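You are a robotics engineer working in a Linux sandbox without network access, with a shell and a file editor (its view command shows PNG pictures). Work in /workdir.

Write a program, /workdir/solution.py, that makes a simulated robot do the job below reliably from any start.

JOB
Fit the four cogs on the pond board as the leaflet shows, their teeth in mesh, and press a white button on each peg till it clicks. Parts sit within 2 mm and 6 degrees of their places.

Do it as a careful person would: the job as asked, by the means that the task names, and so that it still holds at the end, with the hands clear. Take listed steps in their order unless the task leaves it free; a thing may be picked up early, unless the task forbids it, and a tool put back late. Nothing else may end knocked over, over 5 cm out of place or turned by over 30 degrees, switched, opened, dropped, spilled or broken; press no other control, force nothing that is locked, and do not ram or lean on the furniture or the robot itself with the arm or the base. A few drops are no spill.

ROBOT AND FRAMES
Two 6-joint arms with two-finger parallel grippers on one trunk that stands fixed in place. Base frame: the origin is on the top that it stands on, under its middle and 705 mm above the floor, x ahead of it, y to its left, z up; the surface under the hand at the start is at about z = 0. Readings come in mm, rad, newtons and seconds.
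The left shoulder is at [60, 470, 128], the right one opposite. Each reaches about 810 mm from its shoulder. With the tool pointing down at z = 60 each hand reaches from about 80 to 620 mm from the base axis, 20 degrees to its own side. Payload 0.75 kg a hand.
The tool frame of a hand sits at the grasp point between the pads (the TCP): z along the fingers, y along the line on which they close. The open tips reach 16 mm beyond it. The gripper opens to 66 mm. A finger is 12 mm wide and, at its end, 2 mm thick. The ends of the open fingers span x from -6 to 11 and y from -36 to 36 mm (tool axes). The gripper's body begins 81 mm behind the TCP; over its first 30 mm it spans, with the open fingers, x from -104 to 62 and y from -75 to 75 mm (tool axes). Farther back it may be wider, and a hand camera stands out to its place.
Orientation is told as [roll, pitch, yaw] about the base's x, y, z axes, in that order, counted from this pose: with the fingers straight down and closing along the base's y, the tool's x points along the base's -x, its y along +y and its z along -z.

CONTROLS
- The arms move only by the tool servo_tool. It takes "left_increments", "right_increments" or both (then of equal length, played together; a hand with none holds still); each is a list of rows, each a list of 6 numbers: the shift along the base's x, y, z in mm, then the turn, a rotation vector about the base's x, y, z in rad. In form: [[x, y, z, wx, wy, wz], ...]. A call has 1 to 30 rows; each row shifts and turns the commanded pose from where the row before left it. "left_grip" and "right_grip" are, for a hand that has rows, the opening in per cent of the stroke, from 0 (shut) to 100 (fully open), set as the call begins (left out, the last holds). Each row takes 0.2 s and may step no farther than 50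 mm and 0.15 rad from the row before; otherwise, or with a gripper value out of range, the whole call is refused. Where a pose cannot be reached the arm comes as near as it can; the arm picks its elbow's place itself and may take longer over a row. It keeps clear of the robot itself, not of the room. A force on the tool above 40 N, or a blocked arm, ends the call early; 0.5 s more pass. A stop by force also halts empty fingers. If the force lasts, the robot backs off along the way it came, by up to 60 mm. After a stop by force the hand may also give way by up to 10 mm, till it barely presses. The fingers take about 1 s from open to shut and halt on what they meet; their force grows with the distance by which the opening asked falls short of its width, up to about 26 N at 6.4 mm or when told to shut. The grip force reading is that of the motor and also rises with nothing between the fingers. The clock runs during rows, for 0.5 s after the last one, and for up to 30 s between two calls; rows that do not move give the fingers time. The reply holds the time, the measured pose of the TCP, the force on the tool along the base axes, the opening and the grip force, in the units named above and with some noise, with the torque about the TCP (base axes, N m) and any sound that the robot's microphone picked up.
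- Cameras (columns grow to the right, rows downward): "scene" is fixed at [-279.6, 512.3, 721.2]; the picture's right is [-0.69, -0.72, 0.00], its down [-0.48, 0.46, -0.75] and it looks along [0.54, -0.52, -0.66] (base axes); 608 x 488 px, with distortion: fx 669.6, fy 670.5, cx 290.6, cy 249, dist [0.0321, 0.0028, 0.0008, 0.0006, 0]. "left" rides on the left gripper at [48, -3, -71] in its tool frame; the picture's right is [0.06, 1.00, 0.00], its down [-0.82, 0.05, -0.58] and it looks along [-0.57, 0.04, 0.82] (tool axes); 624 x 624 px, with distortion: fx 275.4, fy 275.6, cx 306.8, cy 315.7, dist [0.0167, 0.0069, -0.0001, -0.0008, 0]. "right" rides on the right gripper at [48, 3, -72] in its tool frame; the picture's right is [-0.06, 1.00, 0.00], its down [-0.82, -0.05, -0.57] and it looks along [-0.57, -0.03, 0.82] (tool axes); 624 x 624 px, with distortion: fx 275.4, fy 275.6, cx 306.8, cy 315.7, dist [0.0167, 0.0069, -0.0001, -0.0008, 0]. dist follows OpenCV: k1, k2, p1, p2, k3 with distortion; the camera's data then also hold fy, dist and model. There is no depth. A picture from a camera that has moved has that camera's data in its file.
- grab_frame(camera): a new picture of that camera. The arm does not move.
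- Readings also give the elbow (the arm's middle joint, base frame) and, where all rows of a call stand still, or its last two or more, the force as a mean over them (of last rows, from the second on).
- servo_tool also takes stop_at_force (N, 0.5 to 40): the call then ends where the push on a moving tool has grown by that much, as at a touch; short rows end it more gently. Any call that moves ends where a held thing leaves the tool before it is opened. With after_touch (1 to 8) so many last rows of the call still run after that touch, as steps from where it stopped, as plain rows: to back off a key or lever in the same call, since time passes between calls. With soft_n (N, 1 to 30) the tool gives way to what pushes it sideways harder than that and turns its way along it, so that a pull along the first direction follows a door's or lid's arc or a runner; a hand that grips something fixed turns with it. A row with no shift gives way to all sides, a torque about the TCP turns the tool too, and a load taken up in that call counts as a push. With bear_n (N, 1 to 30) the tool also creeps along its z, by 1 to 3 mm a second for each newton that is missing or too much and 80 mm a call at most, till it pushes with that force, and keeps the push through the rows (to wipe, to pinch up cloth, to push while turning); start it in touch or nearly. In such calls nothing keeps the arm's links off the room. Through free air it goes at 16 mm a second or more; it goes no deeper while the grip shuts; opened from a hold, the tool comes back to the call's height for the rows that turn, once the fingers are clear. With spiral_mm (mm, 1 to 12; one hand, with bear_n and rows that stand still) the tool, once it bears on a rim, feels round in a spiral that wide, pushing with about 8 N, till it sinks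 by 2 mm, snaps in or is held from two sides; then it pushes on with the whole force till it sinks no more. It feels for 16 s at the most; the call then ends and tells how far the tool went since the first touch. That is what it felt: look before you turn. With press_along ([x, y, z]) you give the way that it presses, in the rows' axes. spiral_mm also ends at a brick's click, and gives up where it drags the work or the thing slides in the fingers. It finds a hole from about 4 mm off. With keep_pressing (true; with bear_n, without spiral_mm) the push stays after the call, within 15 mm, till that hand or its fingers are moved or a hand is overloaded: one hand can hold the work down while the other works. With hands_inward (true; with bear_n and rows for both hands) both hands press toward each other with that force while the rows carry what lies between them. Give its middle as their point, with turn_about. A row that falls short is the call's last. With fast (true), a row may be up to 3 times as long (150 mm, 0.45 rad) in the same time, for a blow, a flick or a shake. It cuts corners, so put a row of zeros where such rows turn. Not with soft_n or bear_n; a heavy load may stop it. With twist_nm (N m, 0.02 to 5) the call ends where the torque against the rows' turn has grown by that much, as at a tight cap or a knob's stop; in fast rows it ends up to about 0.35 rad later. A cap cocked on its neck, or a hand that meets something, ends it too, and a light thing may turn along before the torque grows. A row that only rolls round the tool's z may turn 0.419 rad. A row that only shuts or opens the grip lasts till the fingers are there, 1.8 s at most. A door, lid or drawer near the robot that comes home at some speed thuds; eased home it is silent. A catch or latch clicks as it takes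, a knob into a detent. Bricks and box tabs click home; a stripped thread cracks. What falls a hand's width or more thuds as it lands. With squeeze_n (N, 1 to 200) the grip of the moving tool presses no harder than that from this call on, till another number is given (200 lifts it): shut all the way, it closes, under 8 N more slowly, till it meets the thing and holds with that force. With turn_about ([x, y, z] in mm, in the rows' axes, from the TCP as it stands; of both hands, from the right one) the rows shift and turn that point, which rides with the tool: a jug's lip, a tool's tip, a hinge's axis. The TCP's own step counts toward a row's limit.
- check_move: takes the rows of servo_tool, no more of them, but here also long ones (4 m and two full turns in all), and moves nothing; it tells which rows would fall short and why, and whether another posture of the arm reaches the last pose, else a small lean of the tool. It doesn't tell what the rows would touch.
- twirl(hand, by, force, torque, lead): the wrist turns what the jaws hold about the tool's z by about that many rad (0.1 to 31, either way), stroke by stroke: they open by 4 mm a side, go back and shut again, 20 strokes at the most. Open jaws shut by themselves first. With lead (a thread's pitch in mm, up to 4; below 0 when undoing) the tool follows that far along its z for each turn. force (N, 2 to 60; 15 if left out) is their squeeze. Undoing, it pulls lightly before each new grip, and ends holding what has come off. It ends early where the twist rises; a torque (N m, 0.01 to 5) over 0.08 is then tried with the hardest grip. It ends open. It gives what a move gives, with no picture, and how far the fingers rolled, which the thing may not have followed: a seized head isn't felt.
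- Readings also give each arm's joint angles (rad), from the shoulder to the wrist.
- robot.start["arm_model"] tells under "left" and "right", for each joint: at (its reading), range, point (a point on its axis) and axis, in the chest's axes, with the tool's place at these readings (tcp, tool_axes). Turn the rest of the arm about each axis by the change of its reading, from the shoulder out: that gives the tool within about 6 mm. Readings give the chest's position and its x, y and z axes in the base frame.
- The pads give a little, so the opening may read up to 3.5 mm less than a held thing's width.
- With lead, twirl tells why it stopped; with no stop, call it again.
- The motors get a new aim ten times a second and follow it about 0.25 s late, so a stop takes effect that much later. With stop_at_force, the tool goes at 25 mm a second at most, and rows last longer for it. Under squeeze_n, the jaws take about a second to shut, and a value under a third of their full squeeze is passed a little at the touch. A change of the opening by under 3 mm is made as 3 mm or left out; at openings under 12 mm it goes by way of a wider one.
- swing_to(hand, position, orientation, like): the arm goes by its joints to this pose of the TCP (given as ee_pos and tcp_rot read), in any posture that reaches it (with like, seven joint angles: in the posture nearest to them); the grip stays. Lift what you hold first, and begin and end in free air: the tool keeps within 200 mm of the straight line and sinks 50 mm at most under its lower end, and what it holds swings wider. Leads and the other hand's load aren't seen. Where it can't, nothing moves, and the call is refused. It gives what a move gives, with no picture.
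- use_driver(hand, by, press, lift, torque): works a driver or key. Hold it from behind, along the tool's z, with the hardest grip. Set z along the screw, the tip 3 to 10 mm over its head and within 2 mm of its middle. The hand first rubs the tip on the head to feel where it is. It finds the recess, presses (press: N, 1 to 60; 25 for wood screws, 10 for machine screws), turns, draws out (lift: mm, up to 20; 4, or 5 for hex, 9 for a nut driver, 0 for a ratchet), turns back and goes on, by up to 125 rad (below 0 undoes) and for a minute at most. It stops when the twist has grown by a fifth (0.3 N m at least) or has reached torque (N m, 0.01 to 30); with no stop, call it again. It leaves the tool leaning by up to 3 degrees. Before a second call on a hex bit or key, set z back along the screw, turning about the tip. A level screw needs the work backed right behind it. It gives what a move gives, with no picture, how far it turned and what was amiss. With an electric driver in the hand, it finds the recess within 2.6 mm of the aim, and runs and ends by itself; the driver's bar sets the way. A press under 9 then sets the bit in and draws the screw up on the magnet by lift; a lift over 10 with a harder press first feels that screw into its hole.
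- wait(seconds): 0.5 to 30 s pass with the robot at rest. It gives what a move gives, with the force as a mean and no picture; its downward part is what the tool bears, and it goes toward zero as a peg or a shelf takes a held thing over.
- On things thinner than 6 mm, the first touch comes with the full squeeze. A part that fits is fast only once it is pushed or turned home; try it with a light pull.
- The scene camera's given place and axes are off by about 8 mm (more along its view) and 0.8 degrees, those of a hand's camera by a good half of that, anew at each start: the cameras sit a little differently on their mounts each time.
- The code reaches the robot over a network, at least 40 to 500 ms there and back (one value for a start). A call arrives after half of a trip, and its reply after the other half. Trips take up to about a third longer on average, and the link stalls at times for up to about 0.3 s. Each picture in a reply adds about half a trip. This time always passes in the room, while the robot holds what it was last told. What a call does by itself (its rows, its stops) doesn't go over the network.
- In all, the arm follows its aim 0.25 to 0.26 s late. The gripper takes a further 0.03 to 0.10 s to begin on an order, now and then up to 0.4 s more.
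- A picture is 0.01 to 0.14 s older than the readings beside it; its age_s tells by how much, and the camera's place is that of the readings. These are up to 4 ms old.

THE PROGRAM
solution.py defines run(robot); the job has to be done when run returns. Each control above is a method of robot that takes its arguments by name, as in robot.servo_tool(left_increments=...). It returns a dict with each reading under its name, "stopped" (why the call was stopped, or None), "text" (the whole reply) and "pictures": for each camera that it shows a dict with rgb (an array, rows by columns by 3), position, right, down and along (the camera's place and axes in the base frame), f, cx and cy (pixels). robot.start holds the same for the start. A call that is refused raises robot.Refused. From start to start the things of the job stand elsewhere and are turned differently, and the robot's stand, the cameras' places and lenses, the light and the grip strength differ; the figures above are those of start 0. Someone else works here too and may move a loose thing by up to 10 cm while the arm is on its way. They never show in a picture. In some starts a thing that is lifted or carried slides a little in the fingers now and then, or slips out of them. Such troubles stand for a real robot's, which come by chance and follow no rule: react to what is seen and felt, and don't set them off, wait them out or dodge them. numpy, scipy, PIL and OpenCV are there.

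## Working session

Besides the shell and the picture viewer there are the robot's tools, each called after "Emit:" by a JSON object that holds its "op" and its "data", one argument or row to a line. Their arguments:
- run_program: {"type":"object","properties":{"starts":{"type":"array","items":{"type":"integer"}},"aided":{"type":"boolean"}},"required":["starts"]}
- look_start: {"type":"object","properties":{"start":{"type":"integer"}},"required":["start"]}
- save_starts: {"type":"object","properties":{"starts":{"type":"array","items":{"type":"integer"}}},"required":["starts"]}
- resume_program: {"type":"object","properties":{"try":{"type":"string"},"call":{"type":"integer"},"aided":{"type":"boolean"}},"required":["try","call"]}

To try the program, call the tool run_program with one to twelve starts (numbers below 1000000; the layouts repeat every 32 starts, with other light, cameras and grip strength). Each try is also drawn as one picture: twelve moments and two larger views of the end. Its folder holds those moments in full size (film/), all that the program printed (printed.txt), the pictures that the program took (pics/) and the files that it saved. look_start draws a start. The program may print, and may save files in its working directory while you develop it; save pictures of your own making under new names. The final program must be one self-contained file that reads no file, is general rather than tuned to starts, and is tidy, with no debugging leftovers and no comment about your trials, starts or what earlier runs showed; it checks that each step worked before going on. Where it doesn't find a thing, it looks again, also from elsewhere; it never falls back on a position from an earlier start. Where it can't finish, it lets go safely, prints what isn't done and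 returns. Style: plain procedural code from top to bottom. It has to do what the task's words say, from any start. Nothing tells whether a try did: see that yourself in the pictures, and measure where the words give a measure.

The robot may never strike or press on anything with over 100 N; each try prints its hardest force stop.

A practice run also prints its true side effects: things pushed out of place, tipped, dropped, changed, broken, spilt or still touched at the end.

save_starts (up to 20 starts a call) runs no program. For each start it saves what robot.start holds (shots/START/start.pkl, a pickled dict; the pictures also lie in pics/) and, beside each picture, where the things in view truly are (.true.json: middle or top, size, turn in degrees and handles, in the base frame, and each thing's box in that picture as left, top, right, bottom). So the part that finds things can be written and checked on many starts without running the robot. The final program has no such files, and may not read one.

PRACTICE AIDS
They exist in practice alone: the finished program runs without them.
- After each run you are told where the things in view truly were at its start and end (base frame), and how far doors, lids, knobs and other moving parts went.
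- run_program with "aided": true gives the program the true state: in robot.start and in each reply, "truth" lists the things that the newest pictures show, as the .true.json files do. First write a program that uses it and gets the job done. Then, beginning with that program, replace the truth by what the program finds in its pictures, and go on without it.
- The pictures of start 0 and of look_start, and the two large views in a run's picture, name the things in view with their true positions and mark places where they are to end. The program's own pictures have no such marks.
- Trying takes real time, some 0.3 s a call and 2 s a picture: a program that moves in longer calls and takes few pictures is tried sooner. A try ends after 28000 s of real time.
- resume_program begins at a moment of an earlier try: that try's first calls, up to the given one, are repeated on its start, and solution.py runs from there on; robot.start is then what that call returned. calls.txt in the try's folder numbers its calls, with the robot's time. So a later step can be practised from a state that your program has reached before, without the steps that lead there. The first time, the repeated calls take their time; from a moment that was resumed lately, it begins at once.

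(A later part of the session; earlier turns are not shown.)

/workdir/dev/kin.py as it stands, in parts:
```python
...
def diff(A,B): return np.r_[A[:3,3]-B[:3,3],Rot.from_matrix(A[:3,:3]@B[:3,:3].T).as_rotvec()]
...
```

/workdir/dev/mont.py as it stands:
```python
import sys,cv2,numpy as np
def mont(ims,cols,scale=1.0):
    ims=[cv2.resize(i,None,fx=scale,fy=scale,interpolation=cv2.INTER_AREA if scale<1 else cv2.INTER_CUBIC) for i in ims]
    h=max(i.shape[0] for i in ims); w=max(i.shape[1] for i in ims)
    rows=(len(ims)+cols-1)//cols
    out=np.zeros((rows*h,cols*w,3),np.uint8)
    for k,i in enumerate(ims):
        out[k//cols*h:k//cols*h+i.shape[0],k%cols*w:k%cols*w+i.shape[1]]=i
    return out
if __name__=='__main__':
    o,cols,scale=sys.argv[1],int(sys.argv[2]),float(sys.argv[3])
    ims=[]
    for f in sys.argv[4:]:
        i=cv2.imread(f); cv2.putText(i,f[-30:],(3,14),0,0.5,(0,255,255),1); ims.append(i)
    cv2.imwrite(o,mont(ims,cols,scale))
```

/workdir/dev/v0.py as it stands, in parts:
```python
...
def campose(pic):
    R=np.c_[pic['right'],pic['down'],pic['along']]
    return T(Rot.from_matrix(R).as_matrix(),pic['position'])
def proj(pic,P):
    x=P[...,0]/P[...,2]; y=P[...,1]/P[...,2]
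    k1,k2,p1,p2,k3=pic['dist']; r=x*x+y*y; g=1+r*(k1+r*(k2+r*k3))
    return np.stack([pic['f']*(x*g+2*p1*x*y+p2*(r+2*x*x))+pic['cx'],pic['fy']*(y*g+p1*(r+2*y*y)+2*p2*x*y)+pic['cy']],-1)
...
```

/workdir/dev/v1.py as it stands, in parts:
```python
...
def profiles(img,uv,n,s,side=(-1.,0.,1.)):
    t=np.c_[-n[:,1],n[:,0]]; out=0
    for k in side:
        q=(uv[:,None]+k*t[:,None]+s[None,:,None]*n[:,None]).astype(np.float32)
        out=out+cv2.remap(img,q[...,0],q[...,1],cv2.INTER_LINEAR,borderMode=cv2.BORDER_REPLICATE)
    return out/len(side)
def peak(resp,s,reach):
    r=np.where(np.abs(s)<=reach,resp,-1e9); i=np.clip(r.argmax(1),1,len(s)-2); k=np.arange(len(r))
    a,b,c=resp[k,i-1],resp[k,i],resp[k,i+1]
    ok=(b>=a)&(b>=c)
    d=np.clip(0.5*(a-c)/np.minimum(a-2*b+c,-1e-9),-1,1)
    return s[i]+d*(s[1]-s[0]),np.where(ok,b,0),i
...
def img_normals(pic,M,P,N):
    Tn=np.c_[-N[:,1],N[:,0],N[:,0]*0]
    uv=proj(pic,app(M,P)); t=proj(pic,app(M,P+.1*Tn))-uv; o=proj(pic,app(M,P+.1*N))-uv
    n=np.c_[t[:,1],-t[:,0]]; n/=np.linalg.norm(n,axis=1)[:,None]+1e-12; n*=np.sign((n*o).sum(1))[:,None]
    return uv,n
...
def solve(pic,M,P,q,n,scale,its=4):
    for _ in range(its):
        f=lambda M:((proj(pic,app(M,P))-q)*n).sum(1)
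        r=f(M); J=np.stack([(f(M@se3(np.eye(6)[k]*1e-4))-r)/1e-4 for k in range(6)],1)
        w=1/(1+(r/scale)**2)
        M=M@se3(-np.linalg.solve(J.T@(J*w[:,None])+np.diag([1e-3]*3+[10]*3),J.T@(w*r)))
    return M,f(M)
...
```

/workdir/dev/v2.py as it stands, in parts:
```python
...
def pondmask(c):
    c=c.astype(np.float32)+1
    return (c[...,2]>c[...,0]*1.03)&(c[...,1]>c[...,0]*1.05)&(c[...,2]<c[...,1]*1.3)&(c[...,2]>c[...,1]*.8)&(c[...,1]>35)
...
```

View /workdir/view/a.png

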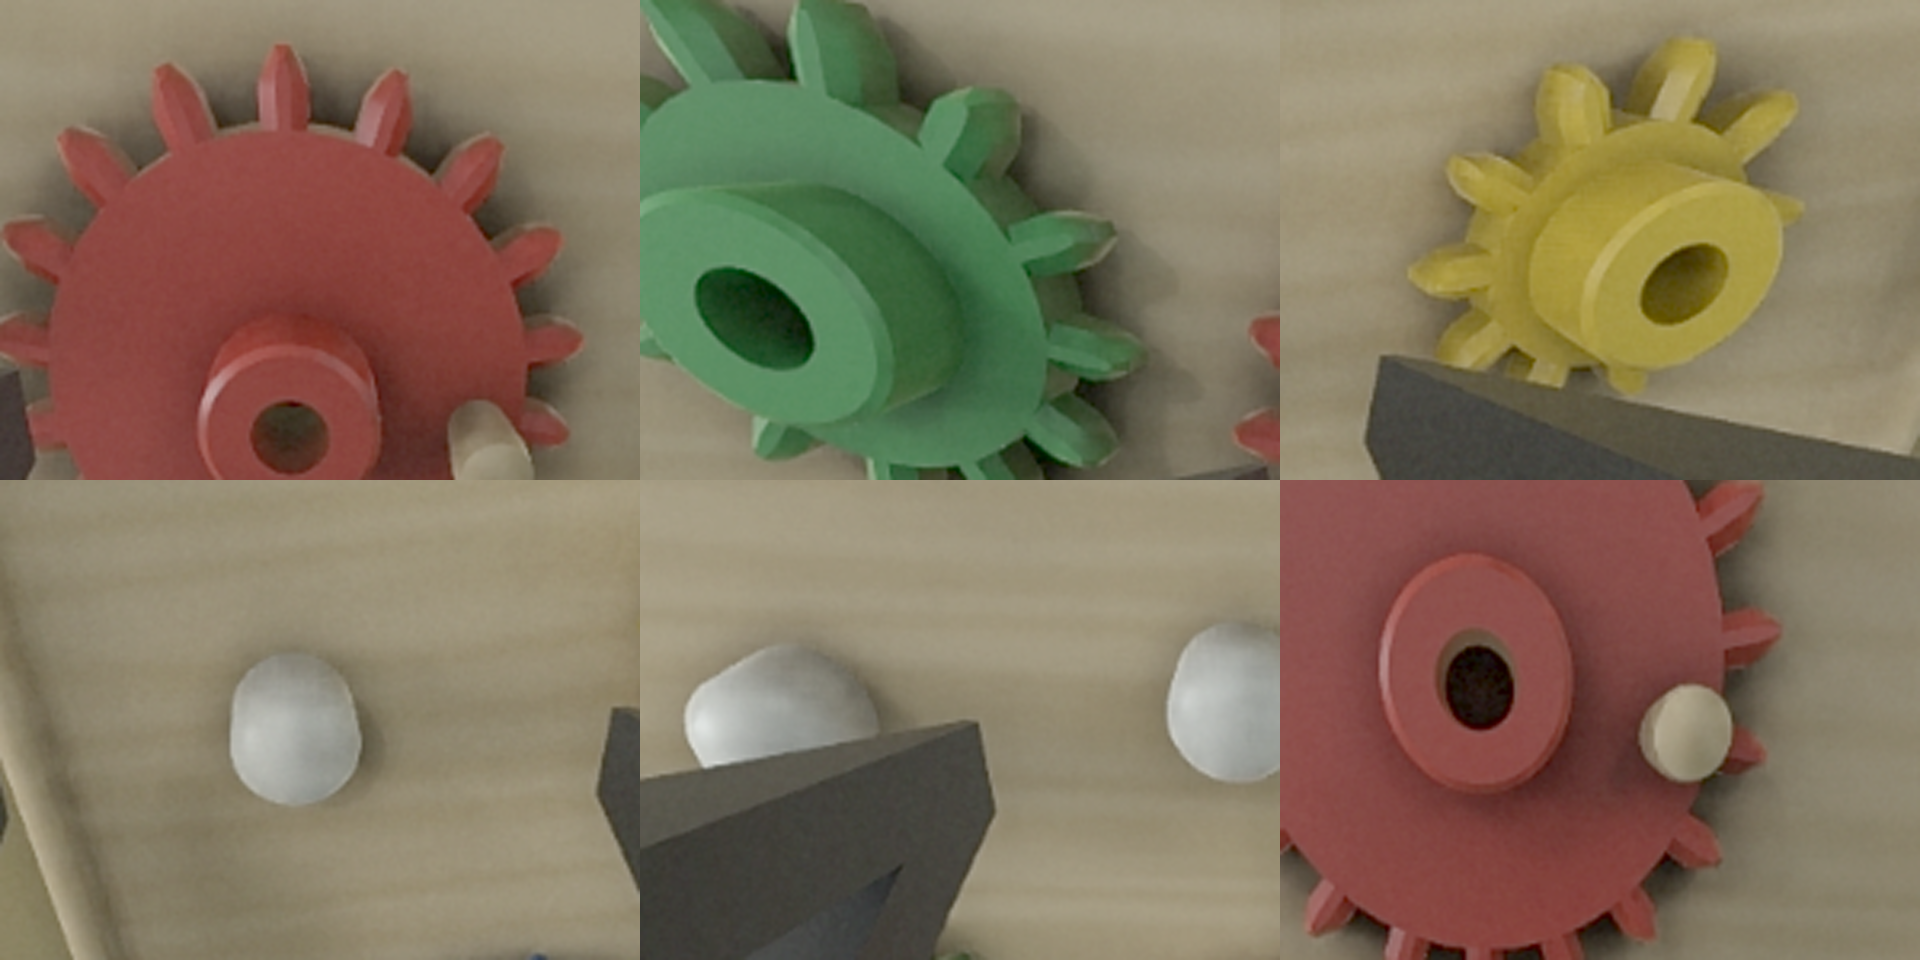

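```bash
cd /workdir; cat > dev/v3.py <<'E'
from v2 import *
def ring(r,z,n=40,at=(0,0)):
    a=np.arange(n)*2*np.pi/n
    return np.c_[at[0]+r*np.cos(a),at[1]+r*np.sin(a),np.full(n,z)]
def outline_idx(pic,M,bodies,gap=2.5):
    """returns index pairs and weights into the stacked vertices, normals"""
    mask=np.zeros(pic['rgb'].shape[:2],np.uint8); out=[]; base=0
    for V in bodies:
        uv=proj(pic,app(M,V)); h=cv2.convexHull(uv.astype(np.float32),returnPoints=False).ravel()
        cv2.fillConvexPoly(mask,np.round(uv[h]*16).astype(np.int32),1,shift=4)
        h2=np.roll(h,-1); e=uv[h2]-uv[h]; ln=np.linalg.norm(e,axis=1)+1e-9; cum=np.r_[0,np.cumsum(ln)]
        s=np.arange(0,cum[-1],gap); k=np.searchsorted(cum,s,side='right')-1; lam=(s-cum[k])/ln[k]
        n=np.c_[e[k,1],-e[k,0]]/ln[k,None]
        out.append(np.c_[h[k]+base,h2[k]+base,lam,n,uv[h[k]]+lam[:,None]*e[k]]); base+=len(V)
    o=np.vstack(out); ok=np.ones(len(o),bool)
    for d in(1.6,4):
        q=np.round(o[:,5:7]+d*o[:,3:5]).astype(int); ins=(q>=4).all(1)&(q<np.array(mask.shape[::-1])-4).all(1)
        ok&=ins; ok[ins]&=mask[q[ins,1],q[ins,0]]==0
    return o[ok]
def pts(o,V): return V[o[:,0].astype(int)]*(1-o[:,2:3])+V[o[:,1].astype(int)]*o[:,2:3]
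def show(pic,uv,z=4,pad=15,q=None):
    lo=np.maximum(uv.min(0)-pad,0).astype(int); hi=(uv.max(0)+pad).astype(int)
    im=(255*(pic['rgb'][lo[1]:hi[1],lo[0]:hi[0],::-1]/255.)**.6).astype(np.uint8); im=cv2.resize(im,None,fx=z,fy=z,interpolation=cv2.INTER_CUBIC)
    for pp,c in((q,(0,255,255)),(uv,(255,0,255))):
        if pp is not None:
            for p in (pp-lo+.5)*z-.5: cv2.circle(im,(int(round(p[0])),int(round(p[1]))),1,c,-1)
    return im
E
cat > dev/p1.py <<'E'
import sys; sys.path.insert(0,'dev')
from v3 import *
from mont import mont
from scipy.optimize import least_squares
views=pickle.load(open('dev/board.pkl','rb'))[1][4:]
def bodies(x):
    r1,z1,r2,z2,r3,z3=x[8:]
    out=[]
    for k in range(4):
        at=x[2*k:2*k+2]; out+=[np.vstack([ring(r1,1,at=at),ring(r1,z1,at=at)]),np.vstack([ring(r2,z1,at=at),ring(r2,z2,at=at),ring(r3,z3,at=at)])]
    return out
x=np.array([-54,-7.5,-5.5,20.5,26.5,-14,61.5,25.5,4.5,29,3.3,37,2,39.])
for reach in(8,6,4,3,2,2):
    O=[]
    for pic,M in views:
        o=outline_idx(pic,M,bodies(x)); s=np.arange(-reach-5,reach+5.1,.5); pr=profiles(pic['rgb'].astype(np.float32),o[:,5:7],o[:,3:5],s)
        d,st,i=peak(gaussian_filter1d(pr[...,2]-.6*pr[...,0],2,axis=1,order=1),s,reach); k=np.arange(len(d))
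        ok=(st>2)&pondmask(pr[k,np.clip(i+6,0,len(s)-1)])&(pr[k,np.clip(i-5,0,None),0]>pr[k,np.clip(i-5,0,None),2]*1.1)&(pr[k,np.clip(i-5,0,None),0]>45)&(pts(o,np.vstack(bodies(x)))[:,2]>5)
        O.append((o[ok],(o[:,5:7]+d[:,None]*o[:,3:5])[ok]))
    def res(x):
        V=np.vstack(bodies(x)); return np.concatenate([((proj(p,app(M,pts(o,V)))-q)*o[:,3:5]).sum(1) for (p,M),(o,q) in zip(views,O)])
    s=least_squares(res,x,loss='cauchy',f_scale=reach/5); x=s.x; print(len(s.fun),np.median(abs(s.fun)).round(3),x.round(2).tolist())
P=x[:8].reshape(4,2); print(np.linalg.norm(np.diff(P,axis=0),axis=1),np.degrees(np.arctan2(*np.diff(P,axis=0).T[::-1])))
cv2.imwrite('view/a.png',mont([show(views[k][0],O[k][0][:,5:7],3) for k in(3,4)],1))
E
python3 dev/p1.py
```

```text
827 0.419 [-54.33, -8.22, -5.92, 22.04, 26.9, -14.38, 60.78, 26.02, 4.41, 25.29, 2.62, 32.9, 1.89, 33.44]
819 0.194 [-54.3, -8.21, -5.89, 21.98, 26.82, -14.4, 60.91, 26.11, 4.48, 25.14, 2.85, 32.63, 1.89, 33.44]
812 0.18 [-54.3, -8.21, -5.86, 21.98, 26.82, -14.4, 60.91, 26.12, 4.48, 25.03, 2.87, 32.61, 1.89, 33.44]
812 0.174 [-54.3, -8.22, -5.86, 21.98, 26.83, -14.4, 60.92, 26.12, 4.49, 24.99, 2.87, 32.61, 1.89, 33.44]
806 0.164 [-54.3, -8.22, -5.85, 21.99, 26.83, -14.4, 60.92, 26.13, 4.49, 24.95, 2.86, 32.61, 1.89, 33.44]
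807 0.171 [-54.3, -8.22, -5.85, 21.98, 26.83, -14.4, 60.92, 26.12, 4.49, 24.97, 2.86, 32.61, 1.89, 33.44]
[57.095 48.906 52.954] [ 31.936 -48.067  49.93 ]
```

```bash
cd /workdir; cat > dev/c1.py <<'E'
import sys; sys.path.insert(0,'dev')
from v3 import *
from mont import mont
from scipy.optimize import least_squares
NT={'red':18,'yellow':10,'blue':14,'green':12}
def cog_bodies(N,x):
    root,t,hub,w0,w1,w2,rm,ch,cw,hc,bore=x; rp=2*N; rt=rp+3.5
    out=[np.vstack([ring(rp-root,0,72),ring(rp-root,t,72)]),np.vstack([ring(hub,t-1),ring(hub,24-hc),ring(hub-hc,24)])]
    prof=np.array([[rp-root-1,w0],[rp+rm,w1],[rt,w2]])
    V=np.array([[r,sg*w*k,z] for r,w in prof for sg in(-1,1) for z,k in((0,cw),(ch,1),(t-ch,1),(t,cw))])
    return out+[V@Rz(2*np.pi*k/N).T for k in range(N)]
def cogmask(c,name):
    c=c.astype(np.float32)+2; r,g,b=c[...,0],c[...,1],c[...,2]
    return {'red':(r>1.9*g)&(r>1.9*b),'yellow':(b<.33*r)&(g>.6*r)&(g<1.05*r),'blue':(b>1.9*r)&(b>1.15*g),'green':(g>1.6*r)&(g>1.35*b)}[name]
WV={'red':[-.25,.7,.3],'yellow':[-.12,0,1],'blue':[1,0,-.2],'green':[.7,-.3,.3]}
def meas_cog(pic,M,name,x,reach):
    o=outline_idx(pic,M,cog_bodies(NT[name],x)); s=np.arange(-reach-5,reach+5.1,.5); img=pic['rgb'].astype(np.float32)
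    pr=profiles(img,o[:,5:7],o[:,3:5],s,(-.5,.5))
    d,st,i=peak(gaussian_filter1d(pr@WV[name],2,axis=1,order=1),s,reach); k=np.arange(len(d))
    ok=(st>1.5)&cogmask(pr[k,np.clip(i-5,0,None)],name)&~cogmask(pr[k,np.clip(i+5,0,len(s)-1)],name)
    o,q=o[ok],(o[:,5:7]+d[:,None]*o[:,3:5])[ok]
    P=ring(x[10],24); uv,n=img_normals(pic,M,P,ring(1,0)); pr=profiles(img,uv,n,s,(-.5,.5)).sum(2)
    d,st,i=peak(gaussian_filter1d(pr,2,axis=1,order=1),s,reach); ok=st>3
    return o,q,np.flatnonzero(ok),(uv+d[:,None]*n)[ok],n[ok]
def allpts(name,x,m): return np.vstack([pts(m[0],np.vstack(cog_bodies(NT[name],x))),ring(x[10],24)[m[2]]]),np.vstack([m[1],m[3]]),np.vstack([m[0][:,3:5],m[4]])
if __name__=='__main__':
    L=pickle.load(open('runs/004_start2/log.pkl','rb')); x=np.array([5,10,12,2.2,2.4,.8,-.5,2,.4,1,4.8])
    V=[]
    for k,name,c in[(14,'red',(281,121)),(15,'red',None),(16,'red',(280,265)),(19,'red',(299,399)),(24,'yellow',None),(25,'yellow',None),(26,'yellow',(311,283)),(32,'yellow',(506,228)),(27,'blue',None),(28,'blue',None),(29,'blue',None),(32,'blue',None),(16,'green',(36,199)),(11,'green',None),(12,'green',None),(3,'green',None)]:
        pic=L[k][2]['pictures'][L[k][1]]; C=campose(pic)
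        tr=[t for t in L[k][2]['truth'] if t['name']==name+' cog'][0]
        m=cogmask(pic['rgb'],name); best=(-1,)
        for dz in(6,12,18):
          M=inv(C)@T(Rz(np.radians(tr['yaw'])),[*tr['centre'][:2],dz])
          for it in range(4):
            mk=np.zeros(m.shape,np.uint8)
            for b in cog_bodies(NT[name],x): cv2.fillConvexPoly(mk,cv2.convexHull(proj(pic,app(M,b)).astype(np.int32)),1)
            mm=m&(cv2.dilate(mk,np.ones((81,81)) if it<2 else np.ones((21,21)))>0); sh=np.argwhere(mm).mean(0)-np.argwhere(mk).mean(0); M[:2,3]+=sh[::-1]*M[2,3]/275
          for a in np.arange(6)*2*np.pi/NT[name]/6:
            M1=M@T(Rz(a))
            for reach in(6,4,3,2):
                P,q,n=allpts(name,x,meas_cog(pic,M1,name,x,reach)); M1,r=solve(pic,M1,P,q,n,reach/3,2)
            if (abs(r)<.7).sum()>best[0]: best=((abs(r)<.7).sum(),M1,len(r))
        W=C@best[1]; print(k,name,best[0],best[2],W[:3,3].round(1),np.degrees(W[:2,2]).round(1)); V.append([pic,name,best[1]])
    for rnd in range(3):
        O=[meas_cog(p,M,nm,x,2.5) for p,nm,M in V]; xi=x.copy()
        def res(z):
            out=[(z[:11]-xi)*2]
            for k,((p,nm,M),m) in enumerate(zip(V,O)):
                P,q,n=allpts(nm,z[:11],m); out.append(((proj(p,app(M@se3(z[11+6*k:17+6*k]),P))-q)*n).sum(1))
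            return np.concatenate(out)
        s=least_squares(res,np.r_[x,np.zeros(6*len(V))],loss='cauchy',f_scale=.5,x_scale='jac',max_nfev=8); x=s.x[:11]
        for k,v in enumerate(V): v[2]=v[2]@se3(s.x[11+6*k:17+6*k])
        print(np.median(abs(s.fun)).round(3),x.round(2).tolist())
    for p,nm,M in V: W=campose(p)@M; print(nm,W[:3,3].round(1),np.degrees(W[:2,2]).round(1))
    ims=[]
    for k in(2,6,7,10,12,0):
        p,nm,M=V[k]; P,q,n=allpts(nm,x,meas_cog(p,M,nm,x,2.5)); ims.append(cv2.resize(show(p,proj(p,app(M,P)),4,8),(620,620)))
    cv2.imwrite('view/a.png',mont(ims,3))
E
time python3 dev/c1.py
```

```text
14 red 133 240 [307.3 395.2   6.8] [2.7 1.6]
15 red 185 338 [307.6 396.6   8.3] [-1.7  3.5]
16 red 205 315 [307.4 397.3   8. ] [-2.1  3.5]
19 red 151 181 [305.2 398.6   8.6] [-1.   3.5]
24 yellow 119 153 [ 252.2 -101.8    2.3] [-0.   1.3]
25 yellow 117 154 [253.5 -98.9   2.8] [-0.2  1.8]
26 yellow 110 148 [254.3 -96.3   2.9] [0.1 1.4]
32 yellow 109 174 [245.  -96.1   0.8] [1.  3.8]
27 blue 159 249 [ 338.3 -145.2    7.2] [1.4 2.2]
28 blue 207 306 [ 338.8 -141.9    6.4] [-0.6  2.3]
29 blue 169 253 [ 339.1 -139.8    5.6] [-0.7  2.2]
32 blue 122 162 [ 336.9 -132.4    4.9] [0.2 2.1]
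16 green 91 134 [287.7 320.6  10.9] [-1.5  1.8]
11 green 124 198 [312.8 277.3   7.6] [-0.3  3.5]
12 green 137 224 [279.1 317.8   5.3] [-0.   3.3]
3 green 115 149 [302.6 271.4  -3.9] [1.5 4.9]
0.348 [4.64, 9.87, 12.49, 2.82, 2.67, 0.81, -0.01, 2.9, 0.14, 2.81, 4.73]
0.323 [4.71, 9.98, 12.25, 2.77, 2.68, 0.79, 0.0, 2.93, -0.36, 2.62, 4.71]
0.35 [4.6, 9.65, 12.19, 2.85, 2.68, 0.82, 0.11, 2.89, -0.23, 2.58, 4.72]
red [307.5 395.    6.6] [0.4 2.2]
red [307.6 396.6   8. ] [-1.8  3.2]
red [307.5 397.3   7.7] [-2.3  3.2]
red [305.  398.6   8.9] [-1.5  3.4]
yellow [ 252.2 -101.7    1.6] [-0.2  1.2]
yellow [253.7 -98.8   3. ] [-0.7  1.6]
yellow [253.9 -96.4   4.5] [-1.1  1.9]
yellow [244.9 -96.5   2.3] [0.  2.6]
blue [ 338.7 -145.3    5.6] [0.3 2.3]
blue [ 339.  -141.8    5.9] [-0.7  2.1]
blue [ 339.1 -139.8    5.7] [-0.7  2.1]
blue [ 336.8 -132.4    5.7] [-1.1  1.5]
green [287.7 320.   11.2] [-1.5  3.7]
green [312.8 277.2   7.5] [-0.2  3.5]
green [279.3 317.9   5.5] [-0.3  2.7]
green [302.6 270.5  -1.9] [1.2 3.6]
real	0m25.132s
user	0m26.216s
sys	0m0.295s
```

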